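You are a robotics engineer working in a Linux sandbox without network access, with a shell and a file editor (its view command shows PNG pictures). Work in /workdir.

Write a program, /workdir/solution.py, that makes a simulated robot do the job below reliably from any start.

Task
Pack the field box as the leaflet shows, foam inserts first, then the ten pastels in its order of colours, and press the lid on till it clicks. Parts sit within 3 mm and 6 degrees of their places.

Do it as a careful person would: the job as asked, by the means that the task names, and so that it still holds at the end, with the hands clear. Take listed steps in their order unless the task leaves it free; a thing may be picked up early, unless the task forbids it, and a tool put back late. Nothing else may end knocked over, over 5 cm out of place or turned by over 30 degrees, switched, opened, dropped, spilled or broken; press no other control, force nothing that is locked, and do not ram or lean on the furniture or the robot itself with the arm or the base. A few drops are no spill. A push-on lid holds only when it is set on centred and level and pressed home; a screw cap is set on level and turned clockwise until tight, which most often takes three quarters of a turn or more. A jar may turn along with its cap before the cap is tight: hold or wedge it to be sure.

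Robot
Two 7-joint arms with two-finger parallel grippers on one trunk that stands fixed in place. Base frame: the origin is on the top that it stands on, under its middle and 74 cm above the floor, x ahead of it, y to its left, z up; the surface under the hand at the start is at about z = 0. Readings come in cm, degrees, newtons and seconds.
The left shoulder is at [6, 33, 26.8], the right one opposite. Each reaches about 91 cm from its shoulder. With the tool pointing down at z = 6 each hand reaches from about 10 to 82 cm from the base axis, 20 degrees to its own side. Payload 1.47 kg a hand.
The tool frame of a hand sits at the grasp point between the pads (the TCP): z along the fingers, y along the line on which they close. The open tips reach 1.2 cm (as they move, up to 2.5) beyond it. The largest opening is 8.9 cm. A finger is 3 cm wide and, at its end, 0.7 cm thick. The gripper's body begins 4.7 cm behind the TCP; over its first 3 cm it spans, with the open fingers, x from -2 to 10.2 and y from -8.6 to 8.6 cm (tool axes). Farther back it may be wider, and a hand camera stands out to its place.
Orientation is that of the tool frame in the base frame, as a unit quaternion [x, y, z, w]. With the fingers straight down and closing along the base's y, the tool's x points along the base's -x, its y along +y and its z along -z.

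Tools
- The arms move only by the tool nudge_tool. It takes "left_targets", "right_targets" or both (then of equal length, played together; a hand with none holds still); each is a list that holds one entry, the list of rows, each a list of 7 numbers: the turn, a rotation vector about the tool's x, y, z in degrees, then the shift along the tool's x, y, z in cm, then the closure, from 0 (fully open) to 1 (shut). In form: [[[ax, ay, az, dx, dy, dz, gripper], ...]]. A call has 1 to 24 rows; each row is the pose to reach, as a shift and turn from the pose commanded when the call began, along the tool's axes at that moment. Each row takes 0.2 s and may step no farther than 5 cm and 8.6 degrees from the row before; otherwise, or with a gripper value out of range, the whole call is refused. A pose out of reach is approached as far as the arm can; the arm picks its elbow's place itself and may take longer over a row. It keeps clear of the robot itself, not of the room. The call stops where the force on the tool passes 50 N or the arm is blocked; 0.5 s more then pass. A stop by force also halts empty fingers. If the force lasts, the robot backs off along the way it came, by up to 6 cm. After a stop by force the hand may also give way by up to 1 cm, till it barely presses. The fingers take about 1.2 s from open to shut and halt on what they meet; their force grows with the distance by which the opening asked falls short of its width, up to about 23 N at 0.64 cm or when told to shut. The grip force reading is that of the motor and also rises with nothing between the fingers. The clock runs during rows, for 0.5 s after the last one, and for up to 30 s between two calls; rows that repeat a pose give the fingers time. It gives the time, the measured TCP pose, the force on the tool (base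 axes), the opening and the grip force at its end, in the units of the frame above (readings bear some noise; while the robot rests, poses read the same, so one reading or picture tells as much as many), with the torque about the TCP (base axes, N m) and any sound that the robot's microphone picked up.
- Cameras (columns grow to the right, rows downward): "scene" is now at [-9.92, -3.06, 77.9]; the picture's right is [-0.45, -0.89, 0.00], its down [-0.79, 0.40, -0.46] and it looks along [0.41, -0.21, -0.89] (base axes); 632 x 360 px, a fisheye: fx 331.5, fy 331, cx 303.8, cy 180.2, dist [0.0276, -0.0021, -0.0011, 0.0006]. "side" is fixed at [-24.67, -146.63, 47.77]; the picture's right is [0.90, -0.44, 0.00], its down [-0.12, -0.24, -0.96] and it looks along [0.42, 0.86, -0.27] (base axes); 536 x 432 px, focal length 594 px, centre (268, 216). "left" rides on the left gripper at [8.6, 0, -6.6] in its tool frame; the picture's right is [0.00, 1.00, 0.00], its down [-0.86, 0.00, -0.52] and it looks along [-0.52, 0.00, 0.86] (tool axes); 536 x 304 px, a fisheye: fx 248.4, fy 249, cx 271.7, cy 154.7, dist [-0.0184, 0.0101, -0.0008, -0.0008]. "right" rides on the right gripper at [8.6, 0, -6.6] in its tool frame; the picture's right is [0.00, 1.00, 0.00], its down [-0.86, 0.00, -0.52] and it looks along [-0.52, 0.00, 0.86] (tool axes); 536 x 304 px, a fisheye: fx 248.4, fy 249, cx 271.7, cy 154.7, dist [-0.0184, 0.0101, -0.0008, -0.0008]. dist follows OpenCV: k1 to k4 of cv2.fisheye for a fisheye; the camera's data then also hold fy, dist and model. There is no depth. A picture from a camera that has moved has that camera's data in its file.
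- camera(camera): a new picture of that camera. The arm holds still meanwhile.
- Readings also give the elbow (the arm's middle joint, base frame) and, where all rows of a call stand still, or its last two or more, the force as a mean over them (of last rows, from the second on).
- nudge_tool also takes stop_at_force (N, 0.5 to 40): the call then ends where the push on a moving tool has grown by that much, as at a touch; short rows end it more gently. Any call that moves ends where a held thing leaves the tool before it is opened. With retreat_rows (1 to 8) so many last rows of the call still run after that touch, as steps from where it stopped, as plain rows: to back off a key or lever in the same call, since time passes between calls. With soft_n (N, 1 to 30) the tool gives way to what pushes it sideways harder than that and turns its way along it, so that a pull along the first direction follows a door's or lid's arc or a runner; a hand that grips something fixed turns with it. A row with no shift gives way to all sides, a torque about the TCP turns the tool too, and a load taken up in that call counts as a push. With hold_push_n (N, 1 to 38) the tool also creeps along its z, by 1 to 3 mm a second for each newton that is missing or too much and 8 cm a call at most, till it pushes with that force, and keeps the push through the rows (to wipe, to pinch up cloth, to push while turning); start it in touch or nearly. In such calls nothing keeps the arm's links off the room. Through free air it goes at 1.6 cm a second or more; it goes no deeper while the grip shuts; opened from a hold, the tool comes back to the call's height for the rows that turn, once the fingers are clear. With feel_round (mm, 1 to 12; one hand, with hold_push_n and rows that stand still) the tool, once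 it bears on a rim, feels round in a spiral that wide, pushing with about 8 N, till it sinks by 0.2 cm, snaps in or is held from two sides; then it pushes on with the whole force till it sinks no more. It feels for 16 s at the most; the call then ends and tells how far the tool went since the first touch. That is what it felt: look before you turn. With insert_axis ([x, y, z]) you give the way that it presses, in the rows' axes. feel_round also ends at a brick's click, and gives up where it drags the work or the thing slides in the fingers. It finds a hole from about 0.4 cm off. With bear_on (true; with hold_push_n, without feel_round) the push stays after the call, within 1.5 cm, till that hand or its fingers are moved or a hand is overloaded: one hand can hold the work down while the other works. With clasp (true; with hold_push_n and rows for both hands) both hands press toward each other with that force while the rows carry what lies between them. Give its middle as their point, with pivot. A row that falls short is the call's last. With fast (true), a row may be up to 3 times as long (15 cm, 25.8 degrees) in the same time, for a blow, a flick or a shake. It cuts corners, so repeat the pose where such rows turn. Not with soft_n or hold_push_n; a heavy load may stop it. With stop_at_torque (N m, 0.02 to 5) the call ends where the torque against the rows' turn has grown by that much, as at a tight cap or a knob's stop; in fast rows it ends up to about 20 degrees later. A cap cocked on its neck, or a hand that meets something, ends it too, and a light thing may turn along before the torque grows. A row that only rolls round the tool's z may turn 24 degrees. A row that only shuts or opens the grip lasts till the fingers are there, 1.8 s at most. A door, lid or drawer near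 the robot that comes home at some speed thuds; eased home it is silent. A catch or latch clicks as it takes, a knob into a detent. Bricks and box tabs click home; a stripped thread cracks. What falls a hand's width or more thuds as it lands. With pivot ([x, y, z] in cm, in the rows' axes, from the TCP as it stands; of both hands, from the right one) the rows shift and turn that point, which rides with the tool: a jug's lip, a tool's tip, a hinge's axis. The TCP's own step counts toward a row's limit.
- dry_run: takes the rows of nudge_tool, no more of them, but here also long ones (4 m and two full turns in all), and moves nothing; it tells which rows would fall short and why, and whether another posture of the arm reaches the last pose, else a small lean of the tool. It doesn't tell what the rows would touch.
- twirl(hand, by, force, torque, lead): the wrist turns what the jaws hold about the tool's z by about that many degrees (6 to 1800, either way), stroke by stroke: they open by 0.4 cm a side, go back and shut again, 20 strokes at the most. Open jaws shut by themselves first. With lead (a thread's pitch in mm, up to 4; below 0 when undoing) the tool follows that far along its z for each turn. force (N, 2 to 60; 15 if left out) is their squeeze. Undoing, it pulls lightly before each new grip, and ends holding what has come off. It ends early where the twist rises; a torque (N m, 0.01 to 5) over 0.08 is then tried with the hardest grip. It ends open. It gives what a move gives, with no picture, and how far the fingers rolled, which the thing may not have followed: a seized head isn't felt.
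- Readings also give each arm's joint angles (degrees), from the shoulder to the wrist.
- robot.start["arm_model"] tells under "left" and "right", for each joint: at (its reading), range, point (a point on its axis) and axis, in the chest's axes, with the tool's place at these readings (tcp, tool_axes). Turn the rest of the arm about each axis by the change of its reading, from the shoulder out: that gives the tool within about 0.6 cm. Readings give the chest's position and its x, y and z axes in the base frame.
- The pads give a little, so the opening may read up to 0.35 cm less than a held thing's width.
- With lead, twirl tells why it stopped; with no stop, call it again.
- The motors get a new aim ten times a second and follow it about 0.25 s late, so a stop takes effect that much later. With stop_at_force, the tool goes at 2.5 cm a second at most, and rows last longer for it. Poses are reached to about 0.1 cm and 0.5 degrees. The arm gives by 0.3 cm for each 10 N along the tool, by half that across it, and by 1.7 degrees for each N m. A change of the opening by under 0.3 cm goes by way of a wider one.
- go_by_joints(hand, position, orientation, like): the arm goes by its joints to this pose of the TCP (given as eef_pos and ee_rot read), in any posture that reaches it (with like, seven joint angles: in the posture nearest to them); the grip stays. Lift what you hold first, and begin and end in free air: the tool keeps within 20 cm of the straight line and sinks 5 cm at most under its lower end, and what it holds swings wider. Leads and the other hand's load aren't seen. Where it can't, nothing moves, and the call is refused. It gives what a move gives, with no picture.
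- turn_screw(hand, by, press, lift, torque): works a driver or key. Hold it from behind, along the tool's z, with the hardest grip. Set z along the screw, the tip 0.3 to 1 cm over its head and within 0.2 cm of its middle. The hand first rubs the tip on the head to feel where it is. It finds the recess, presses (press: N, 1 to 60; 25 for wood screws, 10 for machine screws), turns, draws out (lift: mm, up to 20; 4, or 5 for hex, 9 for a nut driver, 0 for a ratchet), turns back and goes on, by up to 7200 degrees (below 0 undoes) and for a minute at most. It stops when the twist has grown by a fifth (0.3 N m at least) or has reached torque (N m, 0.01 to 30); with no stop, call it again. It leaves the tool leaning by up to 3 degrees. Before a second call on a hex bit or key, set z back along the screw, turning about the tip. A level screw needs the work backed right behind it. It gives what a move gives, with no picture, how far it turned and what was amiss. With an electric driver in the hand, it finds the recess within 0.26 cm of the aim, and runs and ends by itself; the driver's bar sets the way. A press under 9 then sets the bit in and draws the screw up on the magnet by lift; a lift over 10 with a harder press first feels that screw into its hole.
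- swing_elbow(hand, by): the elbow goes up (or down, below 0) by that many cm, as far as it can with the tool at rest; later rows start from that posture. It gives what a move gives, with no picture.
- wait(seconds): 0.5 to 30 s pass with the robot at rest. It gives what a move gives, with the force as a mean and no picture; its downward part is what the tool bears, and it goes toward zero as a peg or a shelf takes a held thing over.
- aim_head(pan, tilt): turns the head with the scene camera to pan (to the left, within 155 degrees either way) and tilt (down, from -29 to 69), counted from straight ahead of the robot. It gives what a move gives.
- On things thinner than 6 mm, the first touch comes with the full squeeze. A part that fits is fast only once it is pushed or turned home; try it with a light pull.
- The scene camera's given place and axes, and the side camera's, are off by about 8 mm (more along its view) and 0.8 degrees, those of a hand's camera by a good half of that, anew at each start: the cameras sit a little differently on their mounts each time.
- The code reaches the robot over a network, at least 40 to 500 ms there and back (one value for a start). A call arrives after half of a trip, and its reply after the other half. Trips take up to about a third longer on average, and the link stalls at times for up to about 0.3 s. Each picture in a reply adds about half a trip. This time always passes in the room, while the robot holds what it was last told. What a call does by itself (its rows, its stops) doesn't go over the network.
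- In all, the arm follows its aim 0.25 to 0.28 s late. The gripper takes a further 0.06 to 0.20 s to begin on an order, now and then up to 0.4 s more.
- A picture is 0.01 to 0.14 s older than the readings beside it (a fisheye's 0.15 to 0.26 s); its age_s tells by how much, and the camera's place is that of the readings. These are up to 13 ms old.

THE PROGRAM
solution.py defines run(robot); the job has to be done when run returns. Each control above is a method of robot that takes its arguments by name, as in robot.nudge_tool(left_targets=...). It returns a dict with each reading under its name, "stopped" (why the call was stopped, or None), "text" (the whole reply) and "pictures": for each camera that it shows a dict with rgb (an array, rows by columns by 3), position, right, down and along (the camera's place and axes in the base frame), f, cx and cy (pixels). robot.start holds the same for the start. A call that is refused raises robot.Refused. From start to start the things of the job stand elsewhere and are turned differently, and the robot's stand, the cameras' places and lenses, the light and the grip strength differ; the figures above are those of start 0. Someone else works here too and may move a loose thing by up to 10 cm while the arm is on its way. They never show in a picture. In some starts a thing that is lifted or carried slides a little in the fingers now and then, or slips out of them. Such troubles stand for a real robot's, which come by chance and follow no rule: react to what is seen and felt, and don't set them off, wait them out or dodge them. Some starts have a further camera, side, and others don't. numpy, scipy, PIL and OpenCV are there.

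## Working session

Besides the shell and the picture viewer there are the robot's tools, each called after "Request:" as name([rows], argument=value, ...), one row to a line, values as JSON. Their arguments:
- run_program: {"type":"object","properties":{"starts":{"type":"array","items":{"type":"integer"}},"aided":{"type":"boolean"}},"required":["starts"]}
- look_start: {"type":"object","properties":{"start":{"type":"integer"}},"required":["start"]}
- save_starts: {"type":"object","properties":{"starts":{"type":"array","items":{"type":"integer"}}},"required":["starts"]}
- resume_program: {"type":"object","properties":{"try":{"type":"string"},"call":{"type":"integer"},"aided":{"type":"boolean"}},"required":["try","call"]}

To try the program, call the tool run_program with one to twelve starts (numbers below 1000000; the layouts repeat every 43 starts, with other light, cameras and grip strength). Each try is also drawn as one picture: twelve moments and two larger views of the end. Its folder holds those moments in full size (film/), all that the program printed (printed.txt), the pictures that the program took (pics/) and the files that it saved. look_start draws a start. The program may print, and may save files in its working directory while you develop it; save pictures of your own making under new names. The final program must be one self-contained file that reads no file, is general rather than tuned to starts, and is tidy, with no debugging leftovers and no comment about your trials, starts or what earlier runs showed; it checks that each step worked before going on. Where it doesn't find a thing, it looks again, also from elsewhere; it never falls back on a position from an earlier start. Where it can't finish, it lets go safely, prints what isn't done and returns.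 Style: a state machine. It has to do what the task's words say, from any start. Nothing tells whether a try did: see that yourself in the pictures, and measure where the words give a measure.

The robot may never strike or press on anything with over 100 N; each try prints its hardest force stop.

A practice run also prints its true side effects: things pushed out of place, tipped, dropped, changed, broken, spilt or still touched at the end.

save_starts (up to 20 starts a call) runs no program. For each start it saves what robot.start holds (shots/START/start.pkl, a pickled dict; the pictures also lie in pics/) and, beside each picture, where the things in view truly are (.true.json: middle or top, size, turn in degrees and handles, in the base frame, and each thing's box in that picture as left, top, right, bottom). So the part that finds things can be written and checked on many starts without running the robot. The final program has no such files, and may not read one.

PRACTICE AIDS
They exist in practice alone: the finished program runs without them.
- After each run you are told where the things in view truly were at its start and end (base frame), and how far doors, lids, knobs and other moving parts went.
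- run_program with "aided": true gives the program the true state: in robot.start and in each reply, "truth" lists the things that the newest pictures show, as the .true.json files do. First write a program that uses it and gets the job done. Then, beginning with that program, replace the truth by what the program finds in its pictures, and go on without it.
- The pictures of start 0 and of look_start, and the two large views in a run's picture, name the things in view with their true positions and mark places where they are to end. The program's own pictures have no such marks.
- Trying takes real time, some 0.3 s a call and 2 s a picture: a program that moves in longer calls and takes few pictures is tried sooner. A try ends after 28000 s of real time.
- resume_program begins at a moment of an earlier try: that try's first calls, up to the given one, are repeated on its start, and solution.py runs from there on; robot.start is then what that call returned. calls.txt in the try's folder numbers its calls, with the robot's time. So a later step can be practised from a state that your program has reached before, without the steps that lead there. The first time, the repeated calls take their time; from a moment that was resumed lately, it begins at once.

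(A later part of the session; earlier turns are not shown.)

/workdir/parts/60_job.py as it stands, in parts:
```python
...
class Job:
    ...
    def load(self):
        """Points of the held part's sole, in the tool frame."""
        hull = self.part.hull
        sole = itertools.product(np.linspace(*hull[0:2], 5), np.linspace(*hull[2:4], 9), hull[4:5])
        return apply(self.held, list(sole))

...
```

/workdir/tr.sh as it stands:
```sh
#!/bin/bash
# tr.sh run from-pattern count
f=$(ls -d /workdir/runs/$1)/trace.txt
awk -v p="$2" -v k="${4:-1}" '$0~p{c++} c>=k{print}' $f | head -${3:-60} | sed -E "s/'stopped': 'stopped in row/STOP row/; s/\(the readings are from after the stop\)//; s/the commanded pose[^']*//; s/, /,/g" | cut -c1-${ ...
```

Request:
run_program(starts=[68,44,46,47,49,50,51,56,58,60,61,62], aided=true)

```text
start 68: the program ran to its end; ended at 748 s after 408 calls; force stops 0; side effects: none; picture: runs/017_start68/film.png
truly, at the start (base frame, cm): foam insert middle [18.6, -14.3, 1.5], turned 178.0 degrees; foam insert middle [21.2, -48.4, 1.6], turned 71.0 degrees; green block pastel middle [30.3, -57.1, 1.9], turned -15.0 degrees; teal block pastel middle [46.0, -61.7, 0.9], turned 3.0 degrees; blue block pastel middle [18.9, -33.1, 0.9], turned 73.0 degrees; purple block pastel middle [43.0, -51.2, 1.9], turned 37.0 degrees; white block pastel middle [49.4, -51.0, 1.9], turned 111.0 degrees; pink block pastel middle [32.4, -50.7, 1.9], turned -20.0 degrees; red block pastel middle [34.0, -62.0, 0.9], turned 83.0 degrees; orange block pastel middle [46.1, -40.4, 1.9], turned 47.0 degrees; yellow block pastel middle [36.3, -40.8, 1.9], turned -3.0 degrees; brown block pastel middle [31.0, -43.4, 1.9], turned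 -119.0 degrees; acrylic lid middle [42.8, 13.1, 4.3], turned 81.0 degrees; field box middle [42.8, -20.0, 2.1], turned -90.0 degrees; packing work board middle [37.3, -20.0, 0.9], turned -90.0 degrees; leaflet middle [63.8, -20.0, 13.3], turned -90.0 degrees
truly, at the end (base frame, cm): foam insert middle [39.6, -19.8, 2.4], turned 90.0 degrees; foam insert middle [46.1, -19.8, 2.4], turned 90.0 degrees; green block pastel middle [39.5, -12.6, 3.3], turned -90.0 degrees; teal block pastel middle [39.6, -16.1, 3.3], turned -90.0 degrees; blue block pastel middle [39.6, -19.7, 3.3], turned 90.0 degrees; purple block pastel middle [39.5, -23.4, 3.3], turned -90.0 degrees; white block pastel middle [39.6, -27.0, 3.3], turned -90.0 degrees; pink block pastel middle [46.2, -12.5, 3.3], turned 90.0 degrees; red block pastel middle [46.2, -16.2, 3.3], turned -90.0 degrees; orange block pastel middle [46.2, -19.8, 3.3], turned -89.0 degrees; yellow block pastel middle [46.2, -23.4, 3.3], turned 90.0 degrees; brown block pastel middle [46.2, -27.0, 3.3], turned -90.0 degrees; acrylic lid middle [42.9, -19.9, 4.9], turned -90.0 degrees; field box middle [42.9, -19.9, 2.1], turned -90.0 degrees; packing work board middle [37.3, -20.0, 0.9], turned -90.0 degrees; leaflet middle [63.8, -20.0, 13.3], turned -90.0 degrees
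The box is packed and its lid has clicked home.
t 748.2 looks 52 misses 0 blue:pick>set_down

start 44: the program ran to its end; ended at 702 s after 420 calls; force stops 0; side effects: none; picture: runs/017_start44/film.png
truly, at the start (base frame, cm): foam insert middle [21.4, 10.2, 1.7], turned -35.0 degrees; foam insert middle [19.9, -11.1, 1.4], turned -95.0 degrees; green block pastel middle [33.0, -56.2, 0.9], turned 79.0 degrees; teal block pastel middle [44.7, -52.5, 1.9], turned 86.0 degrees; blue block pastel middle [32.2, -46.2, 1.9], turned 91.0 degrees; purple block pastel middle [45.8, -45.2, 1.9], turned 83.0 degrees; white block pastel middle [25.4, -40.7, 1.9], turned 179.0 degrees; pink block pastel middle [24.1, -47.7, 1.9], turned 55.0 degrees; red block pastel middle [36.9, -36.9, 1.9], turned -162.0 degrees; orange block pastel middle [29.6, -11.7, 1.9], turned 13.0 degrees; yellow block pastel middle [19.2, -31.8, 0.9], turned -61.0 degrees; brown block pastel middle [31.8, -19.0, 1.9], turned 164.0 degrees; acrylic lid middle [43.3, 10.5, 4.5], turned -90.0 degrees; leaflet middle [64.1, -9.2, 13.3], turned -89.0 degrees; field box middle [42.8, -15.0, 2.1], turned -90.0 degrees; packing work board middle [37.3, -15.0, 0.9], turned -90.0 degrees
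truly, at the end (base frame, cm): foam insert middle [46.3, -14.9, 2.4], turned 90.0 degrees; foam insert middle [39.9, -14.9, 2.4], turned 90.0 degrees; green block pastel middle [39.8, -7.7, 3.3], turned -89.0 degrees; teal block pastel middle [39.8, -11.3, 3.3], turned 90.0 degrees; blue block pastel middle [39.9, -14.9, 3.3], turned 91.0 degrees; purple block pastel middle [39.9, -18.5, 3.3], turned 91.0 degrees; white block pastel middle [40.0, -22.2, 3.3], turned 91.0 degrees; pink block pastel middle [46.3, -7.7, 3.3], turned 90.0 degrees; red block pastel middle [46.3, -11.3, 3.3], turned 90.0 degrees; orange block pastel middle [46.4, -14.9, 3.3], turned 90.0 degrees; yellow block pastel middle [46.4, -18.5, 3.3], turned -89.0 degrees; brown block pastel middle [46.4, -22.1, 3.3], turned 91.0 degrees; acrylic lid middle [43.0, -15.0, 4.9], turned -90.0 degrees; field box middle [43.0, -15.0, 2.1], turned -90.0 degrees; packing work board middle [37.3, -15.0, 0.9], turned -90.0 degrees; leaflet middle [64.1, -9.2, 13.3], turned -89.0 degrees
The box is packed and its lid has clicked home.
t 702.2 looks 52 misses 0 yellow:pick>set_down

start 46: the program ran to its end; ended at 754 s after 430 calls; force stops 0; side effects: none; picture: runs/017_start46/film.png
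truly, at the start (base frame, cm): foam insert middle [23.4, 6.8, 1.8], turned 38.0 degrees; foam insert middle [21.7, -12.5, 1.7], turned -102.0 degrees; green block pastel middle [41.7, -39.8, 1.9], turned 68.0 degrees; teal block pastel middle [24.8, -66.6, 0.9], turned -92.0 degrees; blue block pastel middle [21.5, -38.3, 1.7], turned 40.0 degrees; purple block pastel middle [24.3, -44.5, 1.9], turned 142.0 degrees; white block pastel middle [36.9, -69.7, 0.9], turned 48.0 degrees; pink block pastel middle [49.0, -55.4, 1.9], turned -171.0 degrees; red block pastel middle [31.7, -58.7, 1.9], turned 131.0 degrees; orange block pastel middle [22.6, -58.6, 1.9], turned 179.0 degrees; yellow block pastel middle [55.1, -62.2, 0.9], turned 145.0 degrees; brown block pastel middle [19.2, -28.8, 0.9], turned 142.0 degrees; acrylic lid middle [43.3, 0.5, 4.5], turned -90.0 degrees; field box middle [42.8, -25.0, 2.1], turned -90.0 degrees; packing work board middle [37.3, -25.0, 0.9], turned -90.0 degrees; leaflet middle [64.6, -25.4, 13.3], turned -88.0 degrees
truly, at the end (base frame, cm): foam insert middle [39.8, -25.0, 2.4], turned 90.0 degrees; foam insert middle [46.2, -25.1, 2.4], turned 90.0 degrees; green block pastel middle [39.8, -17.8, 3.3], turned 90.0 degrees; teal block pastel middle [39.9, -21.4, 3.3], turned 90.0 degrees; blue block pastel middle [39.8, -25.1, 3.3], turned 90.0 degrees; purple block pastel middle [39.8, -28.5, 3.3], turned 90.0 degrees; white block pastel middle [39.8, -32.2, 3.3], turned 90.0 degrees; pink block pastel middle [46.2, -17.8, 3.3], turned 90.0 degrees; red block pastel middle [46.2, -21.4, 3.3], turned 90.0 degrees; orange block pastel middle [46.3, -25.1, 3.3], turned -90.0 degrees; yellow block pastel middle [46.2,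 -28.6, 3.3], turned 2.0 degrees; brown block pastel middle [46.3, -32.3, 3.3], turned 90.0 degrees; acrylic lid middle [42.9, -25.0, 4.9], turned 90.0 degrees; field box middle [42.9, -25.0, 2.1], turned -90.0 degrees; packing work board middle [37.3, -25.0, 0.9], turned -90.0 degrees; leaflet middle [64.6, -25.4, 13.3], turned -88.0 degrees
The box is packed and its lid has clicked home.
t 754.0 looks 55 misses 0 brown:pick>set_down blue:pick>set_down

start 47: the program ran to its end; ended at 881 s after 463 calls; force stops 0; side effects: none; picture: runs/017_start47/film.png
truly, at the start (base frame, cm): foam insert middle [23.4, 4.0, 1.8], turned 47.0 degrees; foam insert middle [29.0, -26.7, 1.8], turned -84.0 degrees; green block pastel middle [25.5, -44.8, 1.9], turned -25.0 degrees; teal block pastel middle [19.8, -41.2, 0.9], turned -40.0 degrees; blue block pastel middle [38.2, -54.8, 1.9], turned 146.0 degrees; purple block pastel middle [24.0, -57.8, 1.9], turned -174.0 degrees; white block pastel middle [46.2, -71.1, 0.9], turned -119.0 degrees; pink block pastel middle [38.9, -71.9, 0.9], turned 113.0 degrees; red block pastel middle [54.0, -62.0, 1.5], turned 142.0 degrees; orange block pastel middle [46.5, -48.3, 1.9], turned -99.0 degrees; yellow block pastel middle [19.2, -25.2, 0.9], turned -129.0 degrees; brown block pastel middle [19.2, -50.6, 0.9], turned 13.0 degrees; acrylic lid middle [50.0, 2.2, 3.6], turned 178.0 degrees; field box middle [42.8, -30.0, 2.1], turned -90.0 degrees; packing work board middle [37.3, -30.0, 0.9], turned -90.0 degrees; leaflet middle [64.6, -31.8, 13.3], turned -92.0 degrees
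truly, at the end (base frame, cm): foam insert middle [39.7, -30.0, 2.4], turned 90.0 degrees; foam insert middle [46.2, -30.0, 2.4], turned -90.0 degrees; green block pastel middle [39.8, -22.7, 3.3], turned 90.0 degrees; teal block pastel middle [39.7, -26.3, 3.3], turned -90.0 degrees; blue block pastel middle [39.8, -29.9, 3.3], turned -90.0 degrees; purple block pastel middle [39.8, -33.6, 3.3], turned 90.0 degrees; white block pastel middle [39.7, -37.2, 3.3], turned -90.0 degrees; pink block pastel middle [46.2, -22.8, 3.3], turned 90.0 degrees; red block pastel middle [46.3, -26.4, 3.3], turned -90.0 degrees; orange block pastel middle [46.2, -30.0, 3.3], turned -90.0 degrees; yellow block pastel middle [46.3, -33.6, 3.3], turned -90.0 degrees; brown block pastel middle [46.2, -37.3, 3.3], turned 90.0 degrees; acrylic lid middle [42.9, -30.0, 4.9], turned 90.0 degrees; field box middle [42.9, -30.0, 2.1], turned -90.0 degrees; packing work board middle [37.3, -30.0, 0.9], turned -90.0 degrees; leaflet middle [64.6, -31.8, 13.3], turned -92.0 degrees
The box is packed and its lid has clicked home.
t 880.6 looks 58 misses 0 yellow:pick>set_down teal:pick>set_down blue:take_aim>set_down wood:approach>look_again

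start 49: the program ran to its end; ended at 807 s after 442 calls; force stops 0; side effects: none; picture: runs/017_start49/film.png
truly, at the start (base frame, cm): foam insert middle [22.7, 11.3, 1.8], turned -172.0 degrees; foam insert middle [23.5, -5.5, 1.8], turned -161.0 degrees; green block pastel middle [22.5, -52.6, 1.9], turned -113.0 degrees; teal block pastel middle [23.8, -32.9, 1.9], turned 56.0 degrees; blue block pastel middle [20.7, -21.3, 1.5], turned -34.0 degrees; purple block pastel middle [41.7, -30.7, 1.9], turned 128.0 degrees; white block pastel middle [19.5, -39.7, 0.9], turned -160.0 degrees; pink block pastel middle [39.0, -58.4, 0.9], turned 151.0 degrees; red block pastel middle [25.0, -47.3, 1.9], turned -141.0 degrees; orange block pastel middle [51.5, -40.5, 1.9], turned 132.0 degrees; yellow block pastel middle [51.8, -55.2, 1.4], turned 40.0 degrees; brown block pastel middle [38.1, -38.5, 1.9], turned -37.0 degrees; acrylic lid middle [43.3, 10.5, 4.5], turned -90.0 degrees; field box middle [42.8, -15.0, 2.1], turned -90.0 degrees; leaflet middle [65.0, -11.4, 13.3], turned -90.0 degrees; packing work board middle [37.3, -15.0, 0.9], turned -90.0 degrees
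truly, at the end (base frame, cm): foam insert middle [39.7, -14.9, 2.4], turned 91.0 degrees; foam insert middle [46.1, -14.9, 2.4], turned 91.0 degrees; green block pastel middle [39.6, -7.7, 3.3], turned -89.0 degrees; teal block pastel middle [39.6, -11.3, 3.3], turned 91.0 degrees; blue block pastel middle [39.7, -14.9, 3.3], turned -90.0 degrees; purple block pastel middle [39.7, -18.5, 3.3], turned 90.0 degrees; white block pastel middle [39.7, -22.2, 3.3], turned 171.0 degrees; pink block pastel middle [46.0, -7.7, 3.3], turned -89.0 degrees; red block pastel middle [46.0, -11.2, 3.3], turned -89.0 degrees; orange block pastel middle [46.0, -14.9, 3.3], turned -89.0 degrees; yellow block pastel middle [46.2, -18.5, 3.3], turned 91.0 degrees; brown block pastel middle [46.2, -22.2, 3.3], turned -89.0 degrees; acrylic lid middle [42.8, -15.0, 4.9], turned -89.0 degrees; field box middle [42.8, -15.0, 2.1], turned -89.0 degrees; packing work board middle [37.3, -15.0, 0.9], turned -90.0 degrees; leaflet middle [65.0, -11.4, 13.3], turned -90.0 degrees
The box is packed and its lid has clicked home.
t 806.4 looks 58 misses 0 yellow:take_aim>set_down blue:pick>set_down white:pick>look_again white:pick>set_down

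start 50: the program ran to its end; ended at 814 s after 432 calls; force stops 0; side effects: none; picture: runs/017_start50/film.png
truly, at the start (base frame, cm): foam insert middle [22.8, 3.7, 1.8], turned 105.0 degrees; foam insert middle [27.8, -25.0, 1.8], turned -90.0 degrees; green block pastel middle [31.1, -54.7, 1.9], turned 58.0 degrees; teal block pastel middle [53.4, -48.6, 1.6], turned 102.0 degrees; blue block pastel middle [22.6, -50.4, 1.9], turned 41.0 degrees; purple block pastel middle [20.7, -22.9, 1.5], turned 87.0 degrees; white block pastel middle [53.8, -58.9, 1.5], turned 122.0 degrees; pink block pastel middle [41.6, -50.2, 1.9], turned 38.0 degrees; red block pastel middle [43.3, -42.5, 1.9], turned 116.0 degrees; orange block pastel middle [25.0, -44.2, 1.9], turned -58.0 degrees; yellow block pastel middle [35.8, -45.0, 1.9], turned 40.0 degrees; brown block pastel middle [41.5, -62.4, 1.9], turned -170.0 degrees; acrylic lid middle [43.3, 0.5, 4.5], turned -90.0 degrees; leaflet middle [64.3, -23.1, 13.3], turned -89.0 degrees; field box middle [42.8, -25.0, 2.1], turned -90.0 degrees; packing work board middle [37.3, -25.0, 0.9], turned -90.0 degrees
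truly, at the end (base frame, cm): foam insert middle [46.1, -25.0, 2.4], turned -90.0 degrees; foam insert middle [39.6, -25.0, 2.4], turned -90.0 degrees; green block pastel middle [39.5, -17.9, 3.3], turned 90.0 degrees; teal block pastel middle [39.6, -21.4, 3.3], turned -90.0 degrees; blue block pastel middle [39.7, -25.1, 3.3], turned 90.0 degrees; purple block pastel middle [39.6, -28.6, 3.3], turned 90.0 degrees; white block pastel middle [39.6, -32.3, 3.3], turned 89.0 degrees; pink block pastel middle [46.2, -17.7, 3.3], turned -90.0 degrees; red block pastel middle [46.2, -21.3, 3.3], turned -90.0 degrees; orange block pastel middle [46.2, -24.9, 3.3], turned 90.0 degrees; yellow block pastel middle [46.2, -28.5, 3.3], turned -90.0 degrees; brown block pastel middle [46.2, -32.1, 3.3], turned 90.0 degrees; acrylic lid middle [42.9, -25.0, 4.9], turned 90.0 degrees; field box middle [42.9, -25.0, 2.1], turned -90.0 degrees; packing work board middle [37.3, -25.0, 0.9], turned -90.0 degrees; leaflet middle [64.3, -23.1, 13.3], turned -89.0 degrees
The box is packed and its lid has clicked home.
t 813.5 looks 52 misses 1 black:insert>withdraw purple:pick>set_down

start 51: the program ran to its end; ended at 897 s after 509 calls; force stops 0; side effects: none; picture: runs/017_start51/film.png
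truly, at the start (base frame, cm): foam insert middle [26.5, 5.4, 1.8], turned 97.0 degrees; foam insert middle [21.8, -16.3, 1.8], turned -159.0 degrees; green block pastel middle [50.5, -38.6, 1.9], turned -100.0 degrees; teal block pastel middle [23.7, -50.3, 1.9], turned -70.0 degrees; blue block pastel middle [22.9, -65.0, 1.4], turned 176.0 degrees; purple block pastel middle [50.0, -67.1, 0.9], turned 162.0 degrees; white block pastel middle [34.4, -68.8, 0.9], turned -1.0 degrees; pink block pastel middle [20.9, -28.6, 1.5], turned -64.0 degrees; red block pastel middle [20.8, -41.4, 0.9], turned 3.0 degrees; orange block pastel middle [52.7, -55.8, 1.8], turned -120.0 degrees; yellow block pastel middle [27.3, -42.7, 1.9], turned 97.0 degrees; brown block pastel middle [36.3, -52.0, 1.9], turned 178.0 degrees; acrylic lid middle [43.3, 0.5, 4.5], turned -90.0 degrees; leaflet middle [63.8, -25.0, 13.3], turned -90.0 degrees; field box middle [42.8, -25.0, 2.1], turned -90.0 degrees; packing work board middle [37.3, -25.0, 0.9], turned -90.0 degrees
truly, at the end (base frame, cm): foam insert middle [39.9, -25.0, 2.4], turned -90.0 degrees; foam insert middle [46.3, -24.9, 2.4], turned 90.0 degrees; green block pastel middle [39.9, -17.7, 3.3], turned -90.0 degrees; teal block pastel middle [40.0, -21.3, 3.3], turned -90.0 degrees; blue block pastel middle [40.0, -25.0, 3.3], turned -90.0 degrees; purple block pastel middle [39.9, -28.6, 3.3], turned 90.0 degrees; white block pastel middle [39.9, -32.2, 3.3], turned -90.0 degrees; pink block pastel middle [46.4, -17.7, 3.3], turned -90.0 degrees; red block pastel middle [46.3, -21.3, 3.3], turned 90.0 degrees; orange block pastel middle [46.4, -24.8, 3.3], turned -90.0 degrees; yellow block pastel middle [46.3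, -28.4, 3.3], turned 90.0 degrees; brown block pastel middle [46.4, -32.1, 3.3], turned 90.0 degrees; acrylic lid middle [43.1, -25.0, 4.9], turned 90.0 degrees; field box middle [43.1, -25.0, 2.1], turned -90.0 degrees; packing work board middle [37.3, -25.0, 0.9], turned -90.0 degrees; leaflet middle [63.8, -25.0, 13.3], turned -90.0 degrees
The box is packed and its lid has clicked home.
t 896.6 looks 60 misses 4 pink:pick>set_down red:insert>withdraw red:insert>withdraw yellow:take_aim>set_down green:insert>withdraw white:approach>look_again white:insert>withdraw

start 56: the program ran to its end; ended at 788 s after 435 calls; force stops 0; side effects: none; picture: runs/017_start56/film.png
truly, at the start (base frame, cm): foam insert middle [14.0, -9.4, 0.8], turned 92.0 degrees; foam insert middle [22.8, -25.0, 1.8], turned -90.0 degrees; green block pastel middle [26.1, -42.3, 1.9], turned -134.0 degrees; teal block pastel middle [19.4, -47.5, 1.9], turned 148.0 degrees; blue block pastel middle [33.1, -45.5, 1.9], turned 92.0 degrees; purple block pastel middle [15.8, -56.6, 0.9], turned 156.0 degrees; white block pastel middle [35.4, -56.0, 1.9], turned -127.0 degrees; pink block pastel middle [43.4, -56.9, 1.9], turned 118.0 degrees; red block pastel middle [19.3, -66.5, 0.9], turned 33.0 degrees; orange block pastel middle [15.7, -23.6, 1.5], turned -69.0 degrees; yellow block pastel middle [44.9, -63.5, 1.8], turned 7.0 degrees; brown block pastel middle [40.3, -43.2, 1.9], turned -133.0 degrees; acrylic lid middle [38.3, 0.5, 4.5], turned -90.0 degrees; field box middle [37.8, -25.0, 2.1], turned -90.0 degrees; packing work board middle [32.3, -25.0, 0.9], turned -90.0 degrees; leaflet middle [59.5, -34.8, 13.3], turned -89.0 degrees
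truly, at the end (base frame, cm): foam insert middle [34.7, -24.7, 2.4], turned 90.0 degrees; foam insert middle [41.2, -24.8, 2.4], turned -90.0 degrees; green block pastel middle [34.6, -17.5, 3.3], turned -89.0 degrees; teal block pastel middle [34.6, -21.1, 3.3], turned -89.0 degrees; blue block pastel middle [34.7, -24.8, 3.3], turned 91.0 degrees; purple block pastel middle [34.7, -28.3, 3.3], turned 175.0 degrees; white block pastel middle [34.8, -31.9, 3.3], turned -89.0 degrees; pink block pastel middle [41.1, -17.6, 3.3], turned -89.0 degrees; red block pastel middle [41.2, -21.2, 3.3], turned 91.0 degrees; orange block pastel middle [41.2, -24.7, 3.3], turned -90.0 degrees; yellow block pastel middle [41.2, -28.4, 3.3], turned 91.0 degrees; brown block pastel middle [41.2, -32.0, 3.3], turned 91.0 degrees; acrylic lid middle [37.9, -24.8, 4.9], turned 90.0 degrees; field box middle [37.9, -24.8, 2.1], turned -90.0 degrees; packing work board middle [32.3, -25.0, 0.9], turned -90.0 degrees; leaflet middle [59.5, -34.8, 13.3], turned -89.0 degrees
The box is packed and its lid has clicked home.
t 787.5 looks 53 misses 1 orange:pick>set_down teal:insert>withdraw

start 58: the program ran to its end; ended at 733 s after 448 calls; force stops 0; side effects: none; picture: runs/017_start58/film.png
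truly, at the start (base frame, cm): foam insert middle [29.8, 2.7, 1.8], turned -99.0 degrees; foam insert middle [22.1, -48.6, 1.8], turned 105.0 degrees; green block pastel middle [41.0, -68.9, 0.9], turned -15.0 degrees; teal block pastel middle [35.4, -42.6, 1.9], turned -49.0 degrees; blue block pastel middle [27.7, -28.8, 1.9], turned 23.0 degrees; purple block pastel middle [44.4, -40.8, 1.9], turned -106.0 degrees; white block pastel middle [50.9, -46.3, 1.9], turned 148.0 degrees; pink block pastel middle [24.3, -66.0, 0.9], turned -53.0 degrees; red block pastel middle [32.3, -54.4, 1.9], turned 153.0 degrees; orange block pastel middle [50.8, -65.5, 0.9], turned -96.0 degrees; yellow block pastel middle [49.6, -59.4, 1.9], turned 68.0 degrees; brown block pastel middle [33.3, -68.8, 0.9], turned -103.0 degrees; acrylic lid middle [44.8, 5.9, 4.4], turned -87.0 degrees; field box middle [42.8, -25.0, 2.1], turned -90.0 degrees; packing work board middle [37.3, -25.0, 0.9], turned -90.0 degrees; leaflet middle [64.7, -27.6, 13.3], turned -90.0 degrees
truly, at the end (base frame, cm): foam insert middle [39.7, -25.0, 2.4], turned 90.0 degrees; foam insert middle [46.1, -25.0, 2.4], turned -90.0 degrees; green block pastel middle [39.7, -17.8, 3.3], turned -90.0 degrees; teal block pastel middle [39.7, -21.4, 3.3], turned -89.0 degrees; blue block pastel middle [39.8, -25.0, 3.3], turned -89.0 degrees; purple block pastel middle [39.8, -28.7, 3.3], turned -89.0 degrees; white block pastel middle [39.8, -32.2, 3.3], turned -90.0 degrees; pink block pastel middle [46.0, -17.7, 3.3], turned 3.0 degrees; red block pastel middle [46.0, -21.4, 3.3], turned 90.0 degrees; orange block pastel middle [46.1, -25.0, 3.3], turned 3.0 degrees; yellow block pastel middle [46.1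, -28.6, 3.3], turned 90.0 degrees; brown block pastel middle [46.1, -32.2, 3.3], turned 91.0 degrees; acrylic lid middle [42.8, -25.0, 4.9], turned -90.0 degrees; field box middle [42.8, -25.0, 2.1], turned -90.0 degrees; packing work board middle [37.3, -25.0, 0.9], turned -90.0 degrees; leaflet middle [64.7, -27.6, 13.3], turned -90.0 degrees
The box is packed and its lid has clicked home.
t 732.9 looks 53 misses 2 teal:insert>withdraw blue:insert>withdraw

start 60: the program ran to its end; ended at 682 s after 420 calls; force stops 0; side effects: none; picture: runs/017_start60/film.png
truly, at the start (base frame, cm): foam insert middle [19.0, 1.8, 1.3], turned -96.0 degrees; foam insert middle [23.5, -26.2, 1.8], turned -173.0 degrees; green block pastel middle [25.2, -42.7, 1.9], turned -156.0 degrees; teal block pastel middle [27.0, -54.0, 1.9], turned -124.0 degrees; blue block pastel middle [45.2, -36.5, 1.9], turned -114.0 degrees; purple block pastel middle [52.0, -45.3, 1.9], turned 63.0 degrees; white block pastel middle [49.5, -62.3, 0.9], turned -143.0 degrees; pink block pastel middle [27.5, -61.1, 0.9], turned 127.0 degrees; red block pastel middle [19.7, -44.4, 0.9], turned 49.0 degrees; orange block pastel middle [23.7, -17.2, 1.9], turned 172.0 degrees; yellow block pastel middle [43.9, -59.3, 1.6], turned 159.0 degrees; brown block pastel middle [49.9, -56.3, 1.9], turned 159.0 degrees; acrylic lid middle [39.2, 10.1, 4.2], turned 123.0 degrees; field box middle [42.8, -20.0, 2.1], turned -90.0 degrees; leaflet middle [63.8, -20.0, 13.3], turned -90.0 degrees; packing work board middle [37.3, -20.0, 0.9], turned -90.0 degrees
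truly, at the end (base frame, cm): foam insert middle [46.2, -19.9, 2.4], turned -90.0 degrees; foam insert middle [39.8, -19.9, 2.4], turned -90.0 degrees; green block pastel middle [39.8, -12.6, 3.3], turned -90.0 degrees; teal block pastel middle [39.8, -16.2, 3.3], turned -90.0 degrees; blue block pastel middle [39.9, -19.9, 3.3], turned -90.0 degrees; purple block pastel middle [39.9, -23.4, 3.3], turned 90.0 degrees; white block pastel middle [39.8, -27.0, 3.3], turned -90.0 degrees; pink block pastel middle [46.3, -12.7, 3.3], turned 91.0 degrees; red block pastel middle [46.1, -16.3, 3.3], turned 91.0 degrees; orange block pastel middle [46.3, -19.9, 3.3], turned 91.0 degrees; yellow block pastel middle [46.3, -23.5, 3.3], turned -90.0 degrees; brown block pastel middle [46.3, -27.1, 3.3], turned -90.0 degrees; acrylic lid middle [42.9, -19.9, 4.9], turned -90.0 degrees; field box middle [42.9, -19.9, 2.1], turned -90.0 degrees; packing work board middle [37.3, -20.0, 0.9], turned -90.0 degrees; leaflet middle [63.8, -20.0, 13.3], turned -90.0 degrees
The box is packed and its lid has clicked home.
t 682.2 looks 52 misses 3 red:insert>withdraw orange:insert>withdraw yellow:insert>withdraw

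start 61: the program ran to its end; ended at 720 s after 441 calls; force stops 0; side effects: none; picture: runs/017_start61/film.png
truly, at the start (base frame, cm): foam insert middle [21.2, 8.7, 1.7], turned 128.0 degrees; foam insert middle [19.9, -14.1, 1.6], turned -2.0 degrees; green block pastel middle [44.6, -31.7, 1.9], turned 128.0 degrees; teal block pastel middle [36.7, -57.0, 0.9], turned -130.0 degrees; blue block pastel middle [39.0, -45.6, 1.9], turned -177.0 degrees; purple block pastel middle [53.5, -51.8, 1.6], turned -123.0 degrees; white block pastel middle [28.8, -59.0, 0.9], turned -150.0 degrees; pink block pastel middle [20.8, -35.7, 0.9], turned 4.0 degrees; red block pastel middle [49.8, -43.5, 1.9], turned 28.0 degrees; orange block pastel middle [24.1, -50.8, 1.9], turned 87.0 degrees; yellow block pastel middle [48.6, -58.4, 0.9], turned 70.0 degrees; brown block pastel middle [35.3, -43.2, 1.9], turned 16.0 degrees; acrylic lid middle [43.3, 10.5, 4.5], turned -90.0 degrees; field box middle [42.8, -15.0, 2.1], turned -90.0 degrees; packing work board middle [37.3, -15.0, 0.9], turned -90.0 degrees; leaflet middle [64.9, -16.0, 13.3], turned -91.0 degrees
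truly, at the end (base frame, cm): foam insert middle [46.3, -14.9, 2.4], turned -90.0 degrees; foam insert middle [39.7, -15.0, 2.4], turned -90.0 degrees; green block pastel middle [39.8, -7.8, 3.3], turned -90.0 degrees; teal block pastel middle [39.7, -11.4, 3.3], turned -90.0 degrees; blue block pastel middle [39.7, -15.1, 3.3], turned 90.0 degrees; purple block pastel middle [39.8, -18.6, 3.3], turned -90.0 degrees; white block pastel middle [39.7, -22.2, 3.3], turned -90.0 degrees; pink block pastel middle [46.3, -7.6, 3.3], turned -90.0 degrees; red block pastel middle [46.3, -11.3, 3.3], turned 90.0 degrees; orange block pastel middle [46.3, -14.9, 3.3], turned -90.0 degrees; yellow block pastel middle [46.3, -18.5, 3.3], turned 91.0 degrees; brown block pastel middle [46.2, -22.1, 3.3], turned -90.0 degrees; acrylic lid middle [43.0, -15.0, 4.9], turned 90.0 degrees; field box middle [43.0, -15.0, 2.1], turned -90.0 degrees; packing work board middle [37.3, -15.0, 0.9], turned -90.0 degrees; leaflet middle [64.9, -16.0, 13.3], turned -91.0 degrees
The box is packed and its lid has clicked home.
t 720.4 looks 52 misses 1 pink:pick>set_down yellow:insert>withdraw

start 62: the program ran to its end; ended at 722 s after 417 calls; force stops 0; side effects: none; picture: runs/017_start62/film.png
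truly, at the start (base frame, cm): foam insert middle [27.5, -8.5, 1.8], turned -111.0 degrees; foam insert middle [26.4, -35.8, 1.8], turned 100.0 degrees; green block pastel middle [40.9, -69.2, 1.6], turned 147.0 degrees; teal block pastel middle [31.8, -71.0, 0.9], turned -20.0 degrees; blue block pastel middle [25.3, -56.7, 1.9], turned 76.0 degrees; purple block pastel middle [50.1, -50.2, 1.9], turned 38.0 degrees; white block pastel middle [50.8, -57.3, 1.9], turned 48.0 degrees; pink block pastel middle [30.9, -51.9, 1.9], turned -170.0 degrees; red block pastel middle [52.2, -65.6, 1.9], turned 11.0 degrees; orange block pastel middle [17.9, -26.3, 0.9], turned 126.0 degrees; yellow block pastel middle [24.4, -66.4, 1.9], turned -25.0 degrees; brown block pastel middle [47.7, -73.2, 0.9], turned -109.0 degrees; acrylic lid middle [43.3, -4.5, 4.5], turned -90.0 degrees; field box middle [42.8, -30.0, 2.1], turned -90.0 degrees; leaflet middle [64.2, -24.8, 13.3], turned -89.0 degrees; packing work board middle [37.3, -30.0, 0.9], turned -90.0 degrees
truly, at the end (base frame, cm): foam insert middle [46.2, -30.1, 2.4], turned 90.0 degrees; foam insert middle [39.8, -30.1, 2.4], turned 90.0 degrees; green block pastel middle [39.8, -22.9, 3.3], turned -91.0 degrees; teal block pastel middle [39.8, -26.4, 3.3], turned -90.0 degrees; blue block pastel middle [39.9, -30.1, 3.3], turned -90.0 degrees; purple block pastel middle [39.9, -33.7, 3.3], turned -90.0 degrees; white block pastel middle [39.9, -37.3, 3.3], turned 90.0 degrees; pink block pastel middle [46.2, -22.9, 3.3], turned 90.0 degrees; red block pastel middle [46.3, -26.4, 3.3], turned -90.0 degrees; orange block pastel middle [46.3, -30.0, 3.3], turned 90.0 degrees; yellow block pastel middle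 [46.3, -33.7, 3.3], turned -90.0 degrees; brown block pastel middle [46.3, -37.3, 3.3], turned 90.0 degrees; acrylic lid middle [42.9, -30.0, 4.9], turned 90.0 degrees; field box middle [42.9, -30.0, 2.1], turned -90.0 degrees; packing work board middle [37.3, -30.0, 0.9], turned -90.0 degrees; leaflet middle [64.2, -24.8, 13.3], turned -89.0 degrees
The box is packed and its lid has clicked home.
t 722.4 looks 51 misses 0 orange:pick>set_down
```

```bash
cd /workdir; python3 - <<'EOF'
import json, glob
for s, cols in ((15, ('pink','orange')), (3, ('yellow',)), (6, ('white',)), (13, ('purple',))):
    seen = {}
    for f in glob.glob(f'shots/{s}/pics/*.true.json'):
        d = json.load(open(f))
        for t in (d if isinstance(d, list) else d.get('things', d)):
            if 'pastel' in t['name']: seen[t['name']] = t
    for n, t in seen.items():
        if any(c in n for c in cols): print(s, {k: v for k, v in t.items() if k != 'box'})
EOF
ls runs/017_start58 runs/017_start58/film; ls runs/017_start58/pics | tail -4
```

```text
15 {'name': 'pink block pastel', 'centre': [24.3, -66.0, 0.9], 'size': [1.8, 4.6, 1.8], 'yaw': -53.0, 'tilt': 90, 'foot_top_z': [0.0, 1.8]}
15 {'name': 'orange block pastel', 'centre': [50.8, -65.5, 0.9], 'size': [1.8, 4.6, 1.8], 'yaw': -96.0, 'tilt': 90, 'foot_top_z': [0.0, 1.8]}
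3 {'name': 'yellow block pastel', 'centre': [55.1, -62.3, 0.9], 'size': [1.8, 4.6, 1.8], 'yaw': 145.0, 'tilt': 90, 'foot_top_z': [0.0, 1.8]}
6 {'name': 'white block pastel', 'centre': [19.5, -39.7, 0.9], 'size': [1.8, 4.6, 1.8], 'yaw': -160.0, 'tilt': 90, 'foot_top_z': [0.0, 1.8]}
13 {'name': 'purple block pastel', 'centre': [15.8, -56.6, 0.9], 'size': [1.8, 4.6, 1.8], 'yaw': 156.0, 'tilt': 90, 'foot_top_z': [0.0, 1.8]}
runs/017_start58:
calls.txt
film
film.png
log.pkl
pics
printed.txt
solution.py
trace.txt

runs/017_start58/film:
00_0s.png
01_32s.png
02_60s.png
03_126s.png
04_156s.png
05_195s.png
06_245s.png
07_308s.png
08_381s.png
09_499s.png
10_615s.png
11_733s.png
458_right.json
458_right.png
466_right.json
466_right.png
```

View /workdir/runs/017_start58/film.png

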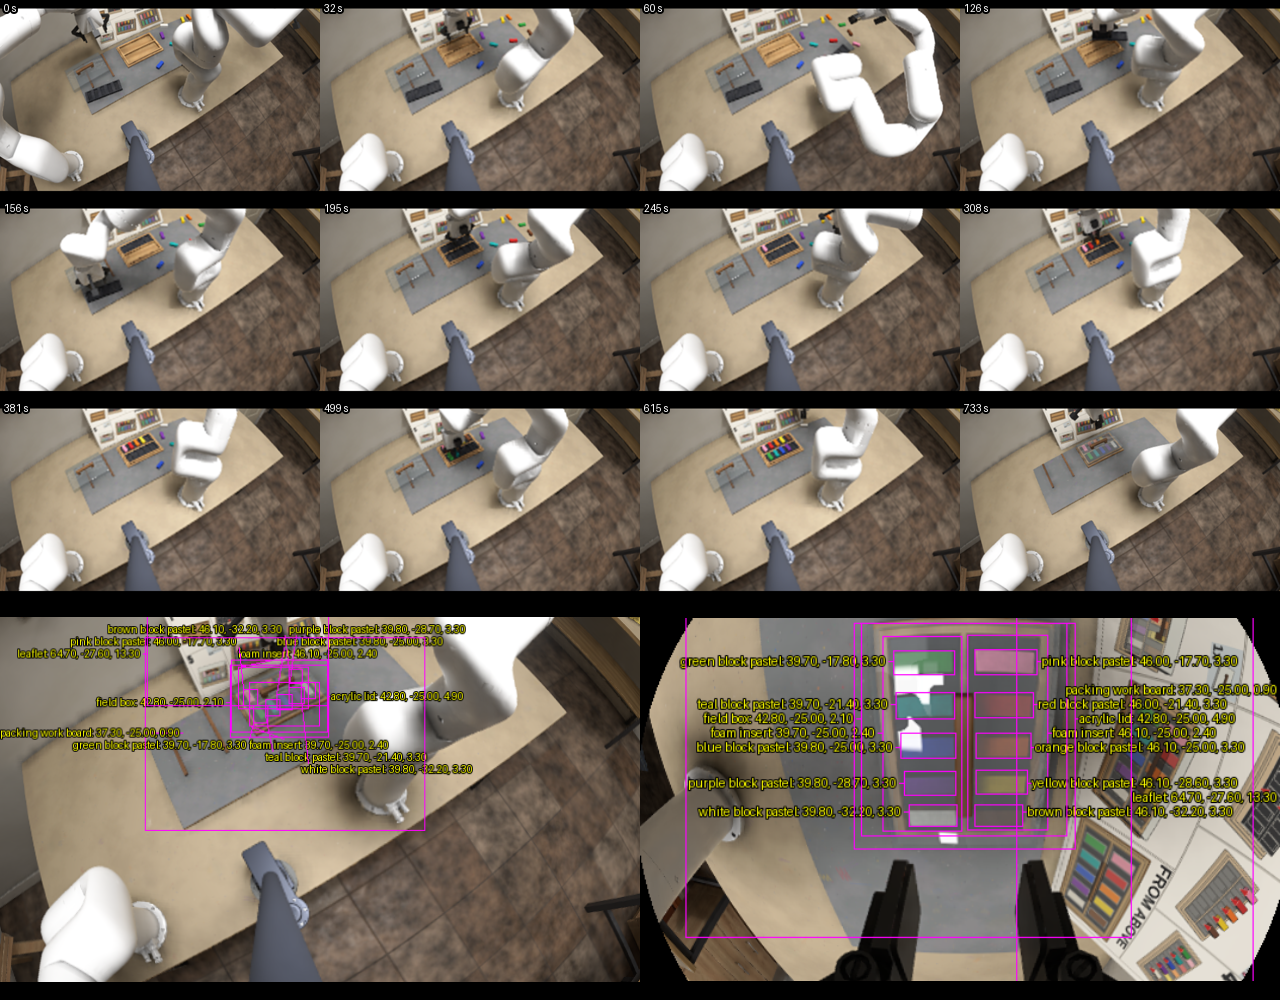

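```bash
cd /workdir; grep -n "look #" runs/017_start58/trace.txt | grep -E "check_contents|approach (pink|orange|red)" ; ls runs/017_start58/pics/*.png | wc -l; python3 - <<'EOF'
import glob, cv2, numpy as np, re
fs = sorted(glob.glob('/workdir/runs/017_start58/pics/*_right.png'))
tr = [l for l in open('/workdir/runs/017_start58/trace.txt') if 'look #' in l]
off = len(fs) - len(tr)
print(len(fs), len(tr))
out = []
for l in tr:
    i = int(re.search(r'#(\d+)', l).group(1))
    if any(k in l for k in ('check_contents', 'approach pink', 'approach orange', 'approach red')):
        im = cv2.imread(fs[i + off])
        crop = im[40:230, 130:410] if 'check' in l else im[110:235, 180:364]
        out.append(cv2.resize(crop, (700, 475), interpolation=cv2.INTER_CUBIC))
out = out[:4]
cv2.imwrite('/workdir/v/m.png', np.vstack([np.hstack(out[:2]), np.hstack(out[2:4])]))
EOF
```

```text
123:97 look #16 approach pink pastel
164:125 look #19 approach red pastel
205:154 look #22 approach orange pastel
568:411 look #50 check_contents lid
57
54 53
```

View /workdir/v/m.png

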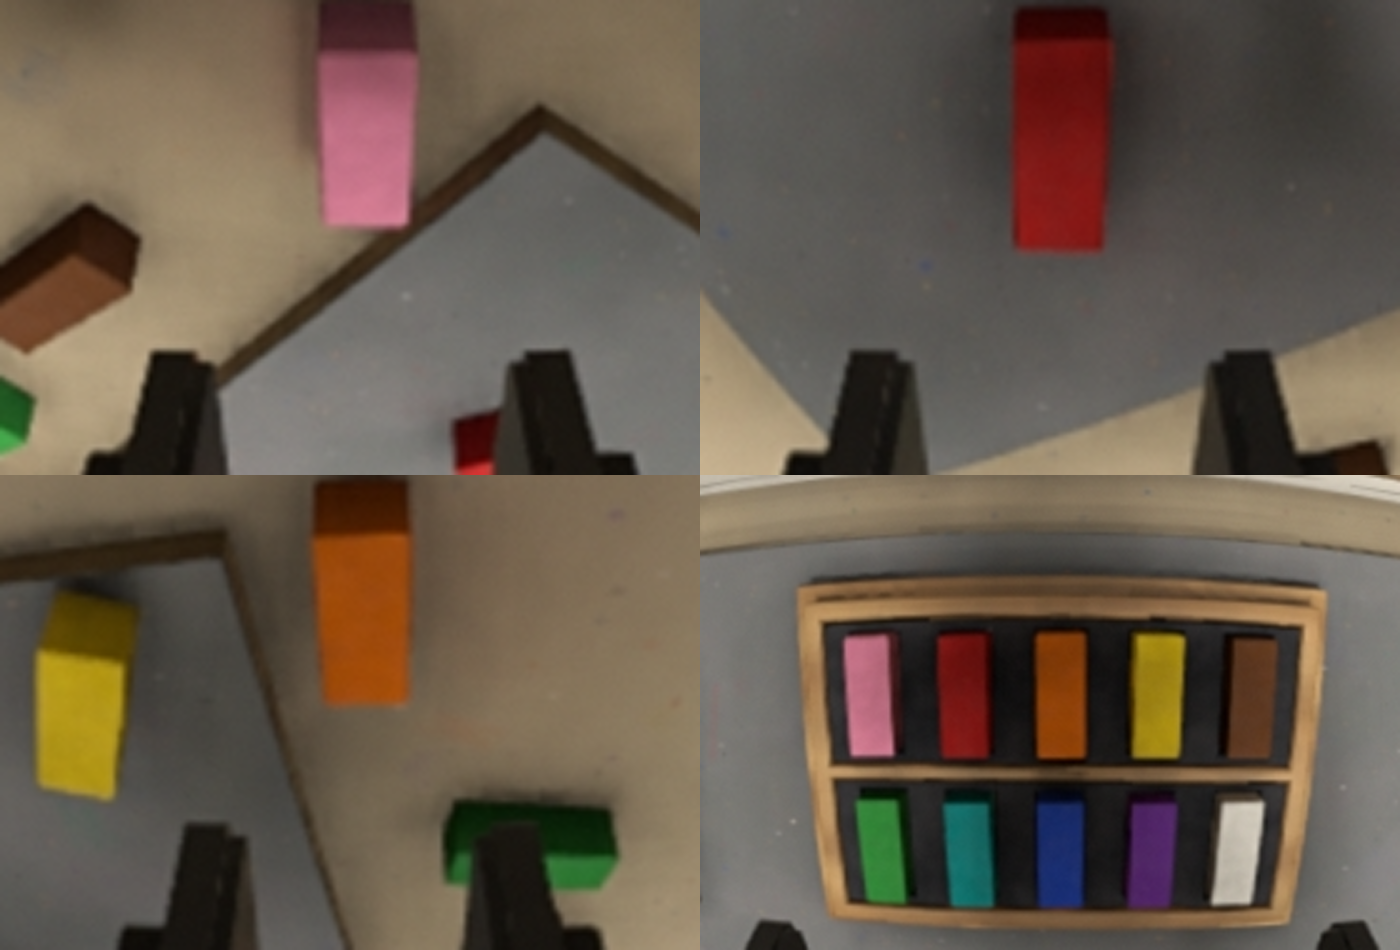

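```bash
cd /workdir; for a in "017_start47 blue" "017_start49 yellow" "017_start51 yellow"; do set -- $a; echo "######## $a"; W=210 ./tr.sh $1 "===== approach $2" 60 | grep -E "^#|STOP|heard" | head -22; done
```

```text
######## 017_start47 blue
# ===== approach blue pastel
# -> pick cpu 1.2 fits [1. 1. 1. 1.] pose [ 38.25 -54.79   1.88] yaw 56.7 tilt 0.0 grasp w1.8 o3.4 dTrue lean 0 at [-0. -0.] q [-57.3  -6.3  23.2 142.3   4.   43.7  86.6] true [([38.2,-54.8,1.9],146.0,0)]
# ===== pick blue pastel
# -> carry cpu 0.0 fits []
# ===== carry blue pastel
# -> take_aim cpu 0.3 fits []
# ===== take_aim blue pastel
# -> set_down cpu 0.5 fits [1.   0.78 0.47 0.61] held [-0.01 -0.    0.24 -0.07  0.9   0.03] est [ 39.76 -29.98   5.68] true [[39.8,-30.0,5.6]]
# ===== set_down blue pastel
# -> choose_part cpu 2.7 fits [1. 1.]
# ===== choose_part blue pastel
# -> approach cpu 0.0 fits []
# ===== approach blue pastel
# -> pick cpu 0.8 fits [1. 1. 1. 1.] pose [ 39.88 -48.12   1.88] yaw -179.8 tilt 0.0 grasp w1.8 o3.4 dTrue lean 0 at [-0. -0.] q [-40.6  -9.7  16.4 145.4   4.2  44.4 -27.3] true [([39.9,-48.1,1.9],-90.0,0)]
# ===== pick blue pastel
# -> carry cpu 0.0 fits []
# ===== carry blue pastel
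# -> take_aim cpu 0.2 fits []
# ===== take_aim blue pastel
# -> insert cpu 0.4 fits [1.   0.75 0.22 0.68] held [-0.18 -0.01  0.13  0.02  0.92  0.03] est [ 39.5 -29.7   5.6] true [[39.5,-29.7,5.5]]
# ===== insert blue pastel
# -> release cpu 0.1 fits []
######## 017_start49 yellow
# ===== approach yellow pastel
# -> pick cpu 1.3 fits [0.93 0.79 0.99 0.99] pose [ 51.84 -55.18   1.38] yaw 131.4 tilt 13.2 grasp w1.8 o3.4 dTrue lean 0 at [-0. -0.] q [-23.7  22.5  -9.9 106.4  17.1  60.1   7.3] true [([51.8,-55.2,1.4],40.0,
# ===== pick yellow pastel
# -> carry cpu 0.0 fits []
# ===== carry yellow pastel
# -> take_aim cpu 0.2 fits []
# ===== take_aim yellow pastel
# -> set_down cpu 0.6 fits [1.   0.87 0.6  0.87] held [-0.06 -0.03  0.23 -0.26  2.01  0.27] est [ 46.14 -18.61   5.66] true [[46.1,-18.6,5.6]]
# ===== set_down yellow pastel
# -> choose_part cpu 2.4 fits [1. 1.]
# ===== choose_part yellow pastel
# -> approach cpu 0.0 fits []
# ===== approach yellow pastel
# -> pick cpu 0.7 fits [1.   0.99 1.   0.99] pose [ 48.86 -32.98   1.88] yaw -180.0 tilt 0.0 grasp w1.8 o3.4 dTrue lean 0 at [-0. -0.] q [ -1.5   1.    1.5 134.4   0.   44.4  -0.4] true [([48.9,-33.0,1.9],90.0,
# ===== pick yellow pastel
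# -> carry cpu 0.0 fits []
# ===== carry yellow pastel
# -> take_aim cpu 0.2 fits []
# ===== take_aim yellow pastel
# -> insert cpu 0.4 fits [1.   0.83 0.63 0.84] held [-0.   -0.03 -0.12  0.01  0.39  0.19] est [ 46.18 -18.37   5.32] true [[46.2,-18.4,5.3]]
# ===== insert yellow pastel
# -> release cpu 0.0 fits []
######## 017_start51 yellow
# ===== approach yellow pastel
# -> pick cpu 1.1 fits [0.99 0.97 0.99 0.97] pose [ 27.27 -42.68   1.88] yaw 7.6 tilt 0.0 grasp w1.8 o3.4 dTrue lean 15 at [0.65 0.  ] q [ 11.5 -24.3 -28.5 154.2 -18.6  63.  -10. ] true [([27.3,-42.7,1.9],97.0,
# ===== pick yellow pastel
# -> carry cpu 0.0 fits []
# ===== carry yellow pastel
# -> take_aim cpu 0.2 fits []
# ===== take_aim yellow pastel
# -> set_down cpu 0.4 fits [1.   0.88 0.59 0.8 ] held [-0.03 -0.    0.28  0.03  0.01  0.03] est [ 46.59 -28.49   5.42] true [[46.6,-28.5,5.4]]
# ===== set_down yellow pastel
# -> choose_part cpu 2.5 fits [1. 1.]
# ===== choose_part yellow pastel
# -> approach cpu 0.0 fits []
# ===== approach yellow pastel
# -> pick cpu 0.8 fits [0.93 1.   0.98 1.  ] pose [ 42.79 -43.11   1.88] yaw 0.8 tilt 0.0 grasp w1.8 o3.4 dTrue lean 0 at [0. 0.] q [ 10.4  -8.1 -25.9 143.6  -5.   44.3 -12.2] true [([42.8,-43.1,1.9],90.0,0)]
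# ===== pick yellow pastel
# -> carry cpu 0.0 fits []
# ===== carry yellow pastel
# -> take_aim cpu 0.3 fits []
# ===== take_aim yellow pastel
# -> insert cpu 0.4 fits [0.99 0.85 0.63 0.9 ] held [ 0.17  0.01  0.2  -0.09 -0.57  0.06] est [ 46.17 -28.6    5.5 ] true [[46.2,-28.6,5.4]]
# ===== insert yellow pastel
# -> release cpu 0.0 fits []
```

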